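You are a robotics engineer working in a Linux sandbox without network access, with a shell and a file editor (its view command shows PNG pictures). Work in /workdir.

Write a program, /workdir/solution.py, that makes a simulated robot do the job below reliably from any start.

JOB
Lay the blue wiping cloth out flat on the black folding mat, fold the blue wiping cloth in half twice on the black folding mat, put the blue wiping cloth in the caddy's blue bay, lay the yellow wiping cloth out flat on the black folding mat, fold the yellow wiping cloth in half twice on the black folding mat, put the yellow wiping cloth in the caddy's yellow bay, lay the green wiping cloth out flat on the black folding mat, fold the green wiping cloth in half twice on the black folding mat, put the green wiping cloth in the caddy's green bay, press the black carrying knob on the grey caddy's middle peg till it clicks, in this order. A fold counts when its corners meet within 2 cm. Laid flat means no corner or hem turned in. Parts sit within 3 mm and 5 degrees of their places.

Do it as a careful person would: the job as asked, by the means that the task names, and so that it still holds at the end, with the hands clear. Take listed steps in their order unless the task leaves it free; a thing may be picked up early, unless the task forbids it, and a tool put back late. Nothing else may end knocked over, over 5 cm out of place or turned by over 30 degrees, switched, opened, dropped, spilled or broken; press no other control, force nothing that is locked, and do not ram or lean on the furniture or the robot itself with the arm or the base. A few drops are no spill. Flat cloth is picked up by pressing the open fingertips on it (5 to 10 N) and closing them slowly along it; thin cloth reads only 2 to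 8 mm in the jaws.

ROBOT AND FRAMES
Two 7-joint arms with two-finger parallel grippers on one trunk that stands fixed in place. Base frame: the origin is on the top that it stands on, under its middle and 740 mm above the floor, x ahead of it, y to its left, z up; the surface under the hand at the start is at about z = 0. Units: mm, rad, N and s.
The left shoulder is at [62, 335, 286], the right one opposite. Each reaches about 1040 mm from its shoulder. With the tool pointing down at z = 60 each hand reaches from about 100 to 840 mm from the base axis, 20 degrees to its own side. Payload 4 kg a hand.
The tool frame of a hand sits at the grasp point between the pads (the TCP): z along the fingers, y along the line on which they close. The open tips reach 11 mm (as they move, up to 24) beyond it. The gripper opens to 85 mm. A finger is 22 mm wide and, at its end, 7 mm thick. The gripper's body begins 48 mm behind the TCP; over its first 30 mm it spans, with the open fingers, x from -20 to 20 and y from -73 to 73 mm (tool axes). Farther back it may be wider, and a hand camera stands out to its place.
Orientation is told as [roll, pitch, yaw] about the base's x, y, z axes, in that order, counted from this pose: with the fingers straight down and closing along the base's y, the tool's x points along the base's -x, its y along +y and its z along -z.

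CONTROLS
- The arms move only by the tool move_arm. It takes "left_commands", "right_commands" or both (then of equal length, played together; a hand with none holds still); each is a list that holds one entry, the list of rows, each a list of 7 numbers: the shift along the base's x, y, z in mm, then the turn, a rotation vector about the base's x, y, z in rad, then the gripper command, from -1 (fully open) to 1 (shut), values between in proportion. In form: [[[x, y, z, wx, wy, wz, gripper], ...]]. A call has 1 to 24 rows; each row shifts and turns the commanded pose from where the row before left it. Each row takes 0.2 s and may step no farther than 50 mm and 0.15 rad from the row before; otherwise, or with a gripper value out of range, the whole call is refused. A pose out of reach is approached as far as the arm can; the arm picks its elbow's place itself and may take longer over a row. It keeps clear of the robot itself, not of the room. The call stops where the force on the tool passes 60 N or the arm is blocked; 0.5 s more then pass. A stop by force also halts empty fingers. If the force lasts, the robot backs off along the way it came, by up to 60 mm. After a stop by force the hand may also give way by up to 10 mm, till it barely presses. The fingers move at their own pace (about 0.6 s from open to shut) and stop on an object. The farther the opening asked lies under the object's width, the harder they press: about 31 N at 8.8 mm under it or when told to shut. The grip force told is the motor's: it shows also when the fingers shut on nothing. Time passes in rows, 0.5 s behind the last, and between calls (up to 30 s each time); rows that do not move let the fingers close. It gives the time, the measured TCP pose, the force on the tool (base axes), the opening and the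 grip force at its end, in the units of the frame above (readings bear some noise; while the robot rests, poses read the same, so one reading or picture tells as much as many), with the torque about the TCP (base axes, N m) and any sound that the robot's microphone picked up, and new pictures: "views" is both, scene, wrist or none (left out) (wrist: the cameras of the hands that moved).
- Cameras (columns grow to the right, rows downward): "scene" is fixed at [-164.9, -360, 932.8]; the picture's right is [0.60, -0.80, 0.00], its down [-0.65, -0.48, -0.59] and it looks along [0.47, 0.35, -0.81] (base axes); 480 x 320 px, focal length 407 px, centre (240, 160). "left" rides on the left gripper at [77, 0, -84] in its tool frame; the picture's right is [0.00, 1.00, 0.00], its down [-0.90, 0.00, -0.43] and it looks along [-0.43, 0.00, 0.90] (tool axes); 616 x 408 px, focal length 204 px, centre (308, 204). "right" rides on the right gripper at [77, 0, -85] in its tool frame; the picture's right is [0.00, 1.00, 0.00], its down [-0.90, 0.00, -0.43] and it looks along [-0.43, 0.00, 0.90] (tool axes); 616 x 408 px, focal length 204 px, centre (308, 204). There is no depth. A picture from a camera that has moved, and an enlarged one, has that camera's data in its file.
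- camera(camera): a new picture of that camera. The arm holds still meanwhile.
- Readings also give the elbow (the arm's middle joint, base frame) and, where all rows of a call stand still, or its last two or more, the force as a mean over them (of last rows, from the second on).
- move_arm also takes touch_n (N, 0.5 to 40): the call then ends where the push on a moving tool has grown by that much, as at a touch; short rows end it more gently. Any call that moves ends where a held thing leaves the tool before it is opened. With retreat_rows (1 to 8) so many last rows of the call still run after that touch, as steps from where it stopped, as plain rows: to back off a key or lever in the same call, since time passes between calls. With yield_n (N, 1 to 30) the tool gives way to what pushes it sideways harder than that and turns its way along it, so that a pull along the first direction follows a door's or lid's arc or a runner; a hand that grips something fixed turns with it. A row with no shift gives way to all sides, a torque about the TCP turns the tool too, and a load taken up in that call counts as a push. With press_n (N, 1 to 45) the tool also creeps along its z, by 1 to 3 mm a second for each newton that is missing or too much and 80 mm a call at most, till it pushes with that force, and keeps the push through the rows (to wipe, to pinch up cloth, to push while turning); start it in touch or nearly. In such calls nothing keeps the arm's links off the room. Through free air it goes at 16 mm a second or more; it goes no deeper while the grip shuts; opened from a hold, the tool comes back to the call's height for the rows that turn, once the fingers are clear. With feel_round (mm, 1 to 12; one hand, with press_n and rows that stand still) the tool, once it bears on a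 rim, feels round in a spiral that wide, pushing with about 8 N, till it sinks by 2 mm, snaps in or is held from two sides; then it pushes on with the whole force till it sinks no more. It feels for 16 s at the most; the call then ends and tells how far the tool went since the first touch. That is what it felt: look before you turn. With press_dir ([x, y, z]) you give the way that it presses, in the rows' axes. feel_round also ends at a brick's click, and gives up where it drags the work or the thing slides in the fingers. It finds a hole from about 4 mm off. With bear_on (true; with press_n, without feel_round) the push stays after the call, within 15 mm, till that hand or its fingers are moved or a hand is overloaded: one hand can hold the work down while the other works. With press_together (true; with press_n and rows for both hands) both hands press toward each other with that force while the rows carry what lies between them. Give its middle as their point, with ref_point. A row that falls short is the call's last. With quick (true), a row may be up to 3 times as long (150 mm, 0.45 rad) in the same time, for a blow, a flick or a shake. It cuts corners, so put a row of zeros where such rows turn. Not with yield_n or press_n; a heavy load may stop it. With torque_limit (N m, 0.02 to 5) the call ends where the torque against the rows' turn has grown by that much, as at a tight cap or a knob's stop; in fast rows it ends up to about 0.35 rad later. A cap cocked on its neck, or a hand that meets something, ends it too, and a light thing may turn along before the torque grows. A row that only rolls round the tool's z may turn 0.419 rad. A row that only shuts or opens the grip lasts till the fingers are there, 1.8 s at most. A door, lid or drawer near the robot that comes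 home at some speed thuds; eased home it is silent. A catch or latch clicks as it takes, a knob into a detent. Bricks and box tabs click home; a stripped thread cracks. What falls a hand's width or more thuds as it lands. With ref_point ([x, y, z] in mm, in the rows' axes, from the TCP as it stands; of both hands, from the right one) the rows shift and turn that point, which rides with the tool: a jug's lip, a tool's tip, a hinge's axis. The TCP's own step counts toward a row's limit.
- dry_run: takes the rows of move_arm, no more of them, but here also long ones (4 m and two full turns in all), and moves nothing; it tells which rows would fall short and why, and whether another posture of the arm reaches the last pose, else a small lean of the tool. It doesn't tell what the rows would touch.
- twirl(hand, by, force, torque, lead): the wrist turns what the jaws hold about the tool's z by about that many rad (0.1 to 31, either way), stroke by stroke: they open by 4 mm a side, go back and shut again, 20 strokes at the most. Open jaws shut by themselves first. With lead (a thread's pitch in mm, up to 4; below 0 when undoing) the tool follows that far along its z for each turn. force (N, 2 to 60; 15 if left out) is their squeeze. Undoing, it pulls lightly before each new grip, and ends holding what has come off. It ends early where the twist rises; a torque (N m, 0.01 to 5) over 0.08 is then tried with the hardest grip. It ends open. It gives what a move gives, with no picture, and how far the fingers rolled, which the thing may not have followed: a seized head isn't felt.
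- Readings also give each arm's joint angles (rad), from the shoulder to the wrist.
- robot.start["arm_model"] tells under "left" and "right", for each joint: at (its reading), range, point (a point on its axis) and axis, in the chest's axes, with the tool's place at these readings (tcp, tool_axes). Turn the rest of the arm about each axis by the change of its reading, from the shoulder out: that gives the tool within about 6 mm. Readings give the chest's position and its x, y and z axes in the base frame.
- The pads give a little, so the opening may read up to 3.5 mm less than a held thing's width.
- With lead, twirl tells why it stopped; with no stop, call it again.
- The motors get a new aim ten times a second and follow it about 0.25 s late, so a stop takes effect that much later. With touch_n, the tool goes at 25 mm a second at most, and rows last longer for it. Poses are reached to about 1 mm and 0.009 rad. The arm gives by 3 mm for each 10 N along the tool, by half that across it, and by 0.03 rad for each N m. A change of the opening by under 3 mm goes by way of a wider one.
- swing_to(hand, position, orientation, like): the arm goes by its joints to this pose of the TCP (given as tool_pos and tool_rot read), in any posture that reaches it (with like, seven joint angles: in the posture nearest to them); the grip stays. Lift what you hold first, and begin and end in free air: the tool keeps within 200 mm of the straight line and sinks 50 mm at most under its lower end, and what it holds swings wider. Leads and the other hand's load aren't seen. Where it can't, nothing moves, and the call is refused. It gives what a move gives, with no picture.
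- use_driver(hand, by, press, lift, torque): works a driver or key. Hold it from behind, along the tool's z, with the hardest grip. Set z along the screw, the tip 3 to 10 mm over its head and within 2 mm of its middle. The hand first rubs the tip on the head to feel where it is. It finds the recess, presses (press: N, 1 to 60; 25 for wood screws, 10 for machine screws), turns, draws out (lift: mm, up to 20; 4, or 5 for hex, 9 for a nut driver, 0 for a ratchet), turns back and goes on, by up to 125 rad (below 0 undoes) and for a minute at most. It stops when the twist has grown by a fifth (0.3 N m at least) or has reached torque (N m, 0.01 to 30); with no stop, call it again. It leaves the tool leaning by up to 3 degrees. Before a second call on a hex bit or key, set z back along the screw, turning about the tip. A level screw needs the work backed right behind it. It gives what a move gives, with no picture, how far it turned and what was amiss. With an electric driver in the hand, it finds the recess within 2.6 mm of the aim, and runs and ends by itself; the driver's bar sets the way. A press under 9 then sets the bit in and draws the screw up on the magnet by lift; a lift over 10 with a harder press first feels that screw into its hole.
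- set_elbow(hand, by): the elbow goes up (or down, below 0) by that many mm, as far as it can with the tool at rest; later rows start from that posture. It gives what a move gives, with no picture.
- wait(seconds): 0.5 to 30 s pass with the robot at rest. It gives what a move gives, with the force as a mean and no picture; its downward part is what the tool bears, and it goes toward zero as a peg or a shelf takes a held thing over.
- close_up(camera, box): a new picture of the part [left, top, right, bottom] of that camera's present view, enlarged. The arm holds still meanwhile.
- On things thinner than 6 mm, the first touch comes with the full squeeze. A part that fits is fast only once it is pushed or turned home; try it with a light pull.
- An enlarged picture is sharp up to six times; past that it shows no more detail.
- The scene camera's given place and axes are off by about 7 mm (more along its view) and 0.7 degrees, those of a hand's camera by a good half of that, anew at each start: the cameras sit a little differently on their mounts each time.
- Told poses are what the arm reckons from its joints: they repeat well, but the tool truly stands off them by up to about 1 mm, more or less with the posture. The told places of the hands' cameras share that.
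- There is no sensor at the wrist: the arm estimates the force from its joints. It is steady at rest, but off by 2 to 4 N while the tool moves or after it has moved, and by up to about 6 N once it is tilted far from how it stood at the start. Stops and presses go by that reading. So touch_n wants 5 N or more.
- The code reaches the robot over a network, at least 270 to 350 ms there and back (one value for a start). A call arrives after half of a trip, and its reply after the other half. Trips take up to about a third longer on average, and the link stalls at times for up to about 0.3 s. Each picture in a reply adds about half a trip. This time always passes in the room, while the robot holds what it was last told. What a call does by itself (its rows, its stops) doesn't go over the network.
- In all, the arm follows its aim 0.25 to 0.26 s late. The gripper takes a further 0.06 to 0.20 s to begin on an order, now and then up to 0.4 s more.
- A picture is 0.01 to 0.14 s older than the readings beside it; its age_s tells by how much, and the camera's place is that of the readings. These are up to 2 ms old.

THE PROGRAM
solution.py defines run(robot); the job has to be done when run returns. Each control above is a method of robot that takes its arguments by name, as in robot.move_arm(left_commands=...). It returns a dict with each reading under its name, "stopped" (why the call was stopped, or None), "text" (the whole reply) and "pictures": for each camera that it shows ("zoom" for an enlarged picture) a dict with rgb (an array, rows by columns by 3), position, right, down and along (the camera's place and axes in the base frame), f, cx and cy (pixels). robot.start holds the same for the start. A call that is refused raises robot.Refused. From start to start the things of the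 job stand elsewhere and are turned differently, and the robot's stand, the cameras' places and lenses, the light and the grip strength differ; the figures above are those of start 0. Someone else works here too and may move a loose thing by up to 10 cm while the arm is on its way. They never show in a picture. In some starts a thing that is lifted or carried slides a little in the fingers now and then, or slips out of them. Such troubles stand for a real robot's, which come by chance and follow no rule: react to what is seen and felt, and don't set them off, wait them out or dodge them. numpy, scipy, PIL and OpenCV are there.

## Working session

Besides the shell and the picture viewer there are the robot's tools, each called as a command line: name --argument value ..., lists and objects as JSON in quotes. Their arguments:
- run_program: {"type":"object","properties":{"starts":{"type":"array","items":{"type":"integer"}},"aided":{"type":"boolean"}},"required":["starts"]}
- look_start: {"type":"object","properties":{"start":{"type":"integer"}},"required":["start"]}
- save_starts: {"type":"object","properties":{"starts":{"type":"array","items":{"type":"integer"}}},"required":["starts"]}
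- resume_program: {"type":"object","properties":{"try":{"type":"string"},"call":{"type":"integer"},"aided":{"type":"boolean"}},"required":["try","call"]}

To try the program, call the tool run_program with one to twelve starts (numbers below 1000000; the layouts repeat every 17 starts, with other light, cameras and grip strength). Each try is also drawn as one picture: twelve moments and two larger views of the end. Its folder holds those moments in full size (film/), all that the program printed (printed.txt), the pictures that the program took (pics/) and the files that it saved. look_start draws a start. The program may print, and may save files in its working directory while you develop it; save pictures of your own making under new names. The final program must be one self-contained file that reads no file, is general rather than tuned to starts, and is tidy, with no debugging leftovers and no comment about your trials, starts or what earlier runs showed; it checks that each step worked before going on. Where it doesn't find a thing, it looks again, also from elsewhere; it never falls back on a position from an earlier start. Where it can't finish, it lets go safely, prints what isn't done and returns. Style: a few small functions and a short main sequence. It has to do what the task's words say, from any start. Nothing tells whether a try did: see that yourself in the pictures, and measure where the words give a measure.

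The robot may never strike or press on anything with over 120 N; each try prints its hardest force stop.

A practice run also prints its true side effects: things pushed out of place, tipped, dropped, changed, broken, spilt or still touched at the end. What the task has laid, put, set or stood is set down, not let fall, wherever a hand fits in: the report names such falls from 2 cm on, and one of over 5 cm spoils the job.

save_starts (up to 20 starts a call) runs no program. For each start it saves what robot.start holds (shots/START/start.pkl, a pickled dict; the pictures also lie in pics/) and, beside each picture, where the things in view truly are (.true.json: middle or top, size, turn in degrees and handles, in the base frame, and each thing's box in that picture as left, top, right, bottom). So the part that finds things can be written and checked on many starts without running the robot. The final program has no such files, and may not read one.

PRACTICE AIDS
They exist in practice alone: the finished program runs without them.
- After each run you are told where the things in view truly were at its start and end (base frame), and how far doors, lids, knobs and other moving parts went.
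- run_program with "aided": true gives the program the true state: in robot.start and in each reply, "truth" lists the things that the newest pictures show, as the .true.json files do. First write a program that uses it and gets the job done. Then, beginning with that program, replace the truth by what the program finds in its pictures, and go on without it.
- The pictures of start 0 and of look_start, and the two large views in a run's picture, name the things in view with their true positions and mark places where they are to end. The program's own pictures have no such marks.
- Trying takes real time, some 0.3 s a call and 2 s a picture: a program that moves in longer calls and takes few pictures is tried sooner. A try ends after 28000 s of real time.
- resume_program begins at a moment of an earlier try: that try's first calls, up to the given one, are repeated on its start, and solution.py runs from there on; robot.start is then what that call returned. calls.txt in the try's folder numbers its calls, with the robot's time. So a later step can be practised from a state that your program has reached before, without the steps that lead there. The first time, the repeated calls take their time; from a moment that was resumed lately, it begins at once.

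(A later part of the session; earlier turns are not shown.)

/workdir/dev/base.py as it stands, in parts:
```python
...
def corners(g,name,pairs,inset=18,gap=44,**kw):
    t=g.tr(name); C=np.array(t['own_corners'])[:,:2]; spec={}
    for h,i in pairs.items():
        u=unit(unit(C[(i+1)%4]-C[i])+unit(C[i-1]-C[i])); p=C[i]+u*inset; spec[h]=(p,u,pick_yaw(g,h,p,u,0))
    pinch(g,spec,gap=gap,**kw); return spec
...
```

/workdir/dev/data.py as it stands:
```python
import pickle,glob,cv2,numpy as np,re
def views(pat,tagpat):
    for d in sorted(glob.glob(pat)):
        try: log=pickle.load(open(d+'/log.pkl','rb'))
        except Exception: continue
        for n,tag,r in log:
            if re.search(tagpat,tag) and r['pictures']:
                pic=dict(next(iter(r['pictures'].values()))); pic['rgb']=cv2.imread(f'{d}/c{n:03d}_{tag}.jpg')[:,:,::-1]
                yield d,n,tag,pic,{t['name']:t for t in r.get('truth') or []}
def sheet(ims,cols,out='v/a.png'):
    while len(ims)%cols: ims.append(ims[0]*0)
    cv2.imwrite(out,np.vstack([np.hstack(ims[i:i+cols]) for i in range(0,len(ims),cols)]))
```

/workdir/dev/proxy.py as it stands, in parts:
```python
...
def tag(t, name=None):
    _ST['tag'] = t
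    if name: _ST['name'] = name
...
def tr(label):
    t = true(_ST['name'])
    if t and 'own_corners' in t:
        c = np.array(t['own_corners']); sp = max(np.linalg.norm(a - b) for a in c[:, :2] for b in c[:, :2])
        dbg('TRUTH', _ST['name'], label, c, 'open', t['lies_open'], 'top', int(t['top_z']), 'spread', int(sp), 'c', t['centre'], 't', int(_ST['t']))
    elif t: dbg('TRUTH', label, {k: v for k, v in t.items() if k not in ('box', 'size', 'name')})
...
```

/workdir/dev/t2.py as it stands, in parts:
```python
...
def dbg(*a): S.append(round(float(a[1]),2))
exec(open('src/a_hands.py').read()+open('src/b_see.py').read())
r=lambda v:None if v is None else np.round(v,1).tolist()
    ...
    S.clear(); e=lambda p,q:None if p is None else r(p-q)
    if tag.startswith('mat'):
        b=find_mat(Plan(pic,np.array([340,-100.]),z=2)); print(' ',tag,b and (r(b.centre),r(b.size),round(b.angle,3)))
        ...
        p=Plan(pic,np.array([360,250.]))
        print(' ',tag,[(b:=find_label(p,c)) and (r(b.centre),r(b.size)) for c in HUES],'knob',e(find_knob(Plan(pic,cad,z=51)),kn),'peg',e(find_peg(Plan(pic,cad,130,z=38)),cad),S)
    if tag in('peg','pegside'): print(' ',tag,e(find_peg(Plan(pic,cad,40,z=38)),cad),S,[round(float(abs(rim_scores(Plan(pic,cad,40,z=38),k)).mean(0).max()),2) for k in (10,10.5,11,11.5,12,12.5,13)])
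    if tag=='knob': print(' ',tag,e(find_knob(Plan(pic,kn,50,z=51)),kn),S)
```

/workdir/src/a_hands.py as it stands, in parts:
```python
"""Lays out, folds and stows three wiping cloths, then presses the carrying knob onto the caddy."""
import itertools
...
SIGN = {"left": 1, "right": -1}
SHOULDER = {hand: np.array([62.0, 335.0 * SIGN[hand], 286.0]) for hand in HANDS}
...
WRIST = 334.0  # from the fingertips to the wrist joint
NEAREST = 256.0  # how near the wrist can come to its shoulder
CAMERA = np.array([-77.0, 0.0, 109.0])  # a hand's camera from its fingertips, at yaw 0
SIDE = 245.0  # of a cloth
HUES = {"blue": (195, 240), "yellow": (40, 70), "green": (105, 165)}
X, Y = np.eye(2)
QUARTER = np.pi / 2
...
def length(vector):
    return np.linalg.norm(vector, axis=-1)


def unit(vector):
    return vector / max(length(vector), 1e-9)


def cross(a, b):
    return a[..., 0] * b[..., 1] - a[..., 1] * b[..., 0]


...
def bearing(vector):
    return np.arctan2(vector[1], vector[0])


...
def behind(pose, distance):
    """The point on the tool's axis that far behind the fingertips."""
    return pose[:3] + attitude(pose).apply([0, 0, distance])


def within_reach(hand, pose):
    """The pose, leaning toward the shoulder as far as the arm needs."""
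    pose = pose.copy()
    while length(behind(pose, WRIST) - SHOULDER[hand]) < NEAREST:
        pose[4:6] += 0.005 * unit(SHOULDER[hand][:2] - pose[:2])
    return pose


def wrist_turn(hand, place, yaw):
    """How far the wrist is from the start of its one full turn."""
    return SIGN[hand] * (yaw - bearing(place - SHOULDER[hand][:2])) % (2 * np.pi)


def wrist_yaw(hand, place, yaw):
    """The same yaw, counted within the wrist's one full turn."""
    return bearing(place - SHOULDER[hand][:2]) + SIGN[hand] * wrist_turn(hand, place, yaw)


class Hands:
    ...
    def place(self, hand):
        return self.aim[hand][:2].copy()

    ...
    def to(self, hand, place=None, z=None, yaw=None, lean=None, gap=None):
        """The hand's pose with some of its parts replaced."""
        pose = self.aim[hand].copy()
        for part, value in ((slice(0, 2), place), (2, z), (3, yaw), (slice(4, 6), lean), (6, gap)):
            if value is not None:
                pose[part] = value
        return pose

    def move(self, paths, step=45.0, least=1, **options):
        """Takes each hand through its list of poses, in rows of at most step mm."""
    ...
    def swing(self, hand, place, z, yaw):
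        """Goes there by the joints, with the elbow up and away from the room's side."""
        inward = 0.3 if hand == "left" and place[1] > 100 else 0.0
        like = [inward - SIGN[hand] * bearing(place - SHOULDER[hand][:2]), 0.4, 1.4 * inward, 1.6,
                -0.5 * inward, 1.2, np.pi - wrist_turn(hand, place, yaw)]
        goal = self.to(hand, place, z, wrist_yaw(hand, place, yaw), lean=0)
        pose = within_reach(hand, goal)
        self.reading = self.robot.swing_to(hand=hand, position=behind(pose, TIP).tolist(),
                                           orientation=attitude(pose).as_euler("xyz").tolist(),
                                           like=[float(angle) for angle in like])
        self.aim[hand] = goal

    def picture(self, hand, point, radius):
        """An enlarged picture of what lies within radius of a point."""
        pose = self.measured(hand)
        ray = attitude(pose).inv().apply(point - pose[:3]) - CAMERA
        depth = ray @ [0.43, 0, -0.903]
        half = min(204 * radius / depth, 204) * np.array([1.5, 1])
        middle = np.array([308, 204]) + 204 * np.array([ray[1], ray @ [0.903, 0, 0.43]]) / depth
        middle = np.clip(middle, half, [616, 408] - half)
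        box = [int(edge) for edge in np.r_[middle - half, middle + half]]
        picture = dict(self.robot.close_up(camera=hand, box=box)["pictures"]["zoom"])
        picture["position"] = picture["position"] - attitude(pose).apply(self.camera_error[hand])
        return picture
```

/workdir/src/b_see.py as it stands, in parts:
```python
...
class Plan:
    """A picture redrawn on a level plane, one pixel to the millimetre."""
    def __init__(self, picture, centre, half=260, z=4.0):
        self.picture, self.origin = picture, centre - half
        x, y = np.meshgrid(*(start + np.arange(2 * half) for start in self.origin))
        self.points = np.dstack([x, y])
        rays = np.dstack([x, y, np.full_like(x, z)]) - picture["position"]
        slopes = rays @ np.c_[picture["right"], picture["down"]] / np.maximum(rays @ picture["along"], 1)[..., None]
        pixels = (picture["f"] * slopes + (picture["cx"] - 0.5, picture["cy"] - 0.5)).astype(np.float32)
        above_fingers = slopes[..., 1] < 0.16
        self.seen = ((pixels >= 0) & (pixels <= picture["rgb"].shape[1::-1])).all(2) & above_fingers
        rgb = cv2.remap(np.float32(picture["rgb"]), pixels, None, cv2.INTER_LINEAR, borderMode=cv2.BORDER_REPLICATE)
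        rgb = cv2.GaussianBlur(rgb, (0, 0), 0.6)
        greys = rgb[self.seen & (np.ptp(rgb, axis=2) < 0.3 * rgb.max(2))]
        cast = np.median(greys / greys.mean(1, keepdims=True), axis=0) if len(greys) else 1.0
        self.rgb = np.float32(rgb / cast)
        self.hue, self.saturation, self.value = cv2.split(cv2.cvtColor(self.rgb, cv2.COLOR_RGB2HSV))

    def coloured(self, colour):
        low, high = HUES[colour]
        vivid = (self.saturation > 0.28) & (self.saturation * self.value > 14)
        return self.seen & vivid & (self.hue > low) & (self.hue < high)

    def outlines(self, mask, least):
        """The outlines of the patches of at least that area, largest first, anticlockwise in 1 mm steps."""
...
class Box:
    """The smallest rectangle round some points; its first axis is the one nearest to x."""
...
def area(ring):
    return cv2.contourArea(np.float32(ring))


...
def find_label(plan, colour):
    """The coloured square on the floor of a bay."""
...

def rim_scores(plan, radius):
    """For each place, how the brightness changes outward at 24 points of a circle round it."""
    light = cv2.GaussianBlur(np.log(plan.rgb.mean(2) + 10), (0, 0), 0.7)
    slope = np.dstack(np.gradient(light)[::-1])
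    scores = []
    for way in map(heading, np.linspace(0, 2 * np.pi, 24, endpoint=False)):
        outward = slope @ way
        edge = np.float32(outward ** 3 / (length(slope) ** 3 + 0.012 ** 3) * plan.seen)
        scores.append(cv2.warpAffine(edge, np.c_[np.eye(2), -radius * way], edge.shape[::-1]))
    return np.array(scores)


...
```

```bash
cd /workdir && python3 - <<'E'
import re
s=open('src/b_see.py').read()
s=s[:s.index('def rim_scores')]+'''def find_disc(plan, radius, darker, allowed):
    """The middle of the best round edge; of a dark thing, only the side away from the camera shows."""
    light = cv2.GaussianBlur(np.log(plan.rgb.mean(2) + 10), (0, 0), 0.7)
    slope = np.dstack(np.gradient(light if darker else -light)[::-1])
    away = plan.points - plan.picture["position"][:2]
    total, count = 0.0, 0.0
    for way in map(heading, np.linspace(0, 2 * np.pi, 24, endpoint=False)):
        edge = (slope @ way) ** 3 / (length(slope) ** 3 + 0.012 ** 3) * plan.seen
        shows = (away @ way > -0.4 * length(away)) | (not darker)
        total += shows * cv2.warpAffine(edge, np.c_[np.eye(2), -radius * way], edge.shape)
        count += shows
    score = cv2.GaussianBlur(total / count, (0, 0), 0.8) * allowed
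    dbg('disc', score.max())  #D
    if score.max() < 0.4:
        return None
    best = plan.points[np.unravel_index(score.argmax(), score.shape)]
    near = length(plan.points - best) < 3
    return np.average(plan.points[near], axis=0, weights=np.maximum(score[near], 0) ** 4)


def find_knob(picture, centre, half):
    plan = Plan(picture, centre, half, z=51)
    small, large = (cv2.getStructuringElement(cv2.MORPH_ELLIPSE, (size, size)) for size in (23, 71))
    value = cv2.GaussianBlur(plan.value, (0, 0), 1.5)
    spot = cv2.morphologyEx(value, cv2.MORPH_CLOSE, large) / (cv2.dilate(value, small) + 1) * plan.seen
    spot *= cv2.blur(plan.saturation, (15, 15)) < 0.35
    dbg('spot', spot.max())  #D
    return find_disc(plan, 17.7, True, spot > max(1.2, spot.max() ** 0.6))


def find_peg(picture, centre, half):
    return find_disc(Plan(picture, centre, half, z=WALL), 11.6, False, True)


def fit_line(points):
    middle = points.mean(0)
    way = np.linalg.svd(points - middle, full_matrices=False)[2][0]
    way *= np.sign(way @ (points[-1] - points[0]))
    return middle, way, abs(cross(points - middle, way)).max()


class Corner:
    """A bend in a cloth's outline, and how much it looks like one of the cloth's own corners."""

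    def __init__(self, ring, index, turns, creases):
        (p, u, bent_p), (q, v, bent_q) = (fit_line(ring.take(index + side * np.arange(3, 21), 0, mode="wrap"))
                                          for side in (1, -1))
        meeting = p + u * cross(q - p, v) / max(cross(u, v), 0.1)
        blunt = length(ring - meeting).min()
        self.point, self.inward = meeting if blunt < 4 else ring[index], unit(u + v)
        self.angle = np.degrees(np.arccos(np.clip(u @ v, -1, 1)))
        runs = [9 + np.argmax(np.r_[abs(turns.take(index + side * np.arange(9, 240), mode="wrap")) > 0.42, True])
                for side in (1, -1)]
        rough = np.percentile(np.r_[creases[length(creases[:, :2] - ring[index]) < 42, 2], 1.0], 95)
        self.sharp = 68 < self.angle < 112 and blunt < 4
        doubt = (min(abs(self.angle - 87) / 14, 2.0 if self.angle < 87 else 5.0) + max(blunt - 2, 0) / 3
                 + max(bent_p, bent_q) + 8 * rough + 40 / (min(runs) + 20))
        self.trust = 1 / (1 + np.exp(doubt - 3))
        self.feat = [self.angle, blunt, max(bent_p, bent_q), rough, min(runs), max(runs)]  #D


class Cloth:
    """A cloth as seen from above."""

    def __init__(self, plan, ring):
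        self.ring, self.box, self.spread = ring, Box(ring), area(ring) / SIDE ** 2
        mask = cv2.fillPoly(np.zeros(plan.seen.shape, np.uint8), [np.int32(np.round(ring - plan.origin))], 1)
        self.centre = plan.points[mask > 0].mean(0)
        self.whole = plan.seen[cv2.dilate(mask, np.ones((5, 5))) > 0].all()
        weight, inner = np.float32(cv2.erode(mask, np.ones((3, 3)))), cv2.erode(mask, np.ones((7, 7))) > 0
        fine, coarse = (cv2.GaussianBlur(np.log(plan.rgb + 15) * weight[..., None], (0, 0), blur)[inner]
                        / cv2.GaussianBlur(weight, (0, 0), blur)[inner][:, None] for blur in (1.2, 4))
        self.creases = np.c_[plan.points[inner], abs(fine - coarse).max(1)]
        before, after = ring - np.roll(ring, 8, 0), np.roll(ring, -8, 0) - ring
        turns = np.arctan2(cross(before, after), (before * after).sum(1))
        self.corners = [Corner(ring, i, turns, self.creases) for i in np.flatnonzero(turns > 0.5)
                        if turns[i] >= turns.take(range(i - 9, i + 10), mode="wrap").max()]

    def square(self):
        """The four corners, anticlockwise, if the cloth lies open with none of them turned in."""
        sharp = [corner.point for corner in self.corners if corner.sharp]
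        if self.spread < 0.72 or len(sharp) < 4:
            return None
        best = max(map(np.array, itertools.combinations(sharp, 4)), key=area)
        sides = length(best - np.roll(best, 1, 0))
        return best if 180 < sides.min() and sides.max() < 256 and area(best) > 0.88 * area(self.ring) else None
'''
open('src/b_see.py','w').write(s)
s=open('src/a_hands.py').read()
s=s.replace('SIDE = 245.0  # of a cloth\n','SIDE = 245.0  # of a cloth\nWALL = 38.0  # height of the caddy\'s walls\n')
s=s.replace('NEAREST = 256.0  # how near the wrist can come to its shoulder\n','NEAREST = 256.0  # how near the wrist can come to its shoulder\nLEFTMOST = 305.0  # a wrist farther left than this brings the elbow to the room\'s wall\n')
s=s.replace('''    """The pose, leaning toward the shoulder as far as the arm needs."""
    pose = pose.copy()
''','''    """The pose, leaning as far as it must to keep the wrist from the wall and the shoulder."""
    pose = pose.copy()
    while behind(pose, WRIST)[1] > LEFTMOST:
        pose[5] += 0.005
''')
s=s.replace('''        inward = 0.3 if hand == "left" and place[1] > 100 else 0.0
        like = [inward - SIGN[hand] * bearing(place - SHOULDER[hand][:2]), 0.4, 1.4 * inward, 1.6,
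                -0.5 * inward, 1.2, np.pi - wrist_turn(hand, place, yaw)]
''','''        like = [-SIGN[hand] * bearing(place - SHOULDER[hand][:2]), 0.4, 0, 1.6, 0, 1.2,
                np.pi - wrist_turn(hand, place, yaw)]
''').replace("with the elbow up and away from the room's side.","with the elbow up.")
s=s.replace('''    def picture(self''','''    def travel(self, hand, place, z, yaw, gap=None):
        """Takes an empty hand there, by its joints if it has far to turn or its elbow has sunk."""
        yaw, joints = wrist_yaw(hand, place, yaw), self.reading[hand + "_joint angles"]
        roll = abs(np.pi - wrist_turn(hand, place, yaw) - joints[6])
        if max(abs(yaw - self.aim[hand][3]), roll - 0.8) > 1.2 or abs(joints[4]) > 0.45 or abs(joints[2]) > 1.2:
            self.swing(hand, place, max(z, 150), yaw)
        goal = self.to(hand, place, z, yaw, 0, gap)
        if not np.allclose(goal, self.aim[hand]):
            self.move({hand: [goal]}, step=80)

    def picture(self''')
open('src/a_hands.py','w').write(s)
s=open('dev/t2.py').read()
s=s.replace("find_knob(Plan(pic,cad,z=51))","find_knob(pic,cad,260)").replace("find_peg(Plan(pic,cad,130,z=38))","find_peg(pic,cad,130)").replace("find_knob(Plan(pic,kn,50,z=51))","find_knob(pic,kn,70)")
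s=re.sub(r"    if tag in\('peg'.*\n","    if tag=='peg': print(' ',tag,e(find_peg(pic,cad,40),cad),S)\n",s).replace("if tag.startswith('mat')","if 0")
s=s.replace("[(b:=find_label(p,c)) and (r(b.centre),r(b.size)) for c in HUES],","")
open('dev/t2.py','w').write(s)
E
time python3 dev/t2.py
cat > dev/t3.py <<'E'
"""draw cloth analysis for logged views: t3.py 'runs/024*' tagregex [cols] [size]"""
import sys; sys.path.insert(0,'dev')
from data import *
def dbg(*a): pass
exec(open('src/a_hands.py').read()+open('src/b_see.py').read())
def foot(pic):
    ray=np.array(pic['along'])+np.array(pic['right'])*(308-pic['cx'])/pic['f']+np.array(pic['down'])*(204-pic['cy'])/pic['f']
    return (np.array(pic['position'])-ray*pic['position'][2]/ray[2])[:2]
def draw(d,n,tag,pic,T,size=300,half=190):
    col=next((c for c in HUES if c in tag),'blue'); t=T.get(col+' wiping cloth')
    c=np.array(t['centre'][:2]) if t else foot(pic)
    p=Plan(pic,c,half); im=np.ascontiguousarray((255*np.clip(p.rgb/max(120,np.percentile(p.rgb,99)),0,1)**.8).astype(np.uint8)[:,:,::-1])
    R=p.outlines(p.coloured(col)&(p.points[...,1]<85),2000); P=lambda q:tuple(np.int32(q[:2]-p.origin).tolist()); txt=[]; s=''
    if R:
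        cl=Cloth(p,R[0]); s=f'{cl.spread:.2f}'+('SQ' if cl.square() is not None else '')
        for k in cl.corners:
            cv2.circle(im,P(k.point),int(2+10*k.trust),(0,255,0) if k.sharp else (0,160,255),1)
    if t:
        for q in t['own_corners']: cv2.circle(im,P(np.array(q)),2,(0,0,255),-1)
    im=cv2.resize(np.ascontiguousarray(im[::-1]),(size,size),interpolation=cv2.INTER_AREA)
    cv2.putText(im,f"{d.split('start')[1]}#{n} {tag[:7]} {s} {t['lies_open'] if t else ''}",(2,12),0,.42,(255,0,255),1)
    return im
if __name__=='__main__':
    sheet([draw(*v,size=int(sys.argv[4])) for v in views(sys.argv[1],sys.argv[2])][:60],int(sys.argv[3]))
E
python3 dev/t3.py 'runs/012_start[125]*' '(blue|yellow|green)(0|1|laid)?rz' 7 270
```

```text
runs/022_start0
  caddy knob [3.1, 0.4] peg [3.7, -0.1] [2.08, 0.91, 0.7]
  peg [3.0, -0.6] [0.74]
  knob [2.2, -2.7] [2.25, 0.91]
runs/022_start14
  caddy knob [4.9, -0.0] peg [1.2, -1.1] [3.06, 0.98, 0.75]
  peg [3.6, -2.6] [0.63]
  knob [4.9, 0.8] [2.56, 0.93]
runs/022_start2
  caddy knob [-1.9, 5.1] peg [-1.7, 3.9] [1.98, 0.98, 0.71]
  peg [0.0, 4.0] [0.74]
  knob [0.2, 4.0] [1.97, 0.97]
runs/022_start3
  caddy knob [-0.1, 4.3] peg [0.2, 3.0] [1.84, 0.86, 0.73]
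  peg [1.0, 4.6] [0.72]
  knob [1.3, 2.8] [2.09, 0.92]
runs/022_start4
  caddy knob [2.9, 2.2] peg [0.1, -0.1] [1.88, 0.79, 0.7]
  peg [1.3, -0.5] [0.64]
  knob [1.7, 3.8] [1.77, 0.74]
runs/022_start8
  caddy knob [2.8, 2.7] peg [1.3, 2.7] [2.35, 0.89, 0.72]
  peg [0.9, 2.5] [0.7]
  knob [2.0, 2.2] [2.68, 0.88]
real	0m8.491s
user	0m8.529s
sys	0m0.193s
```

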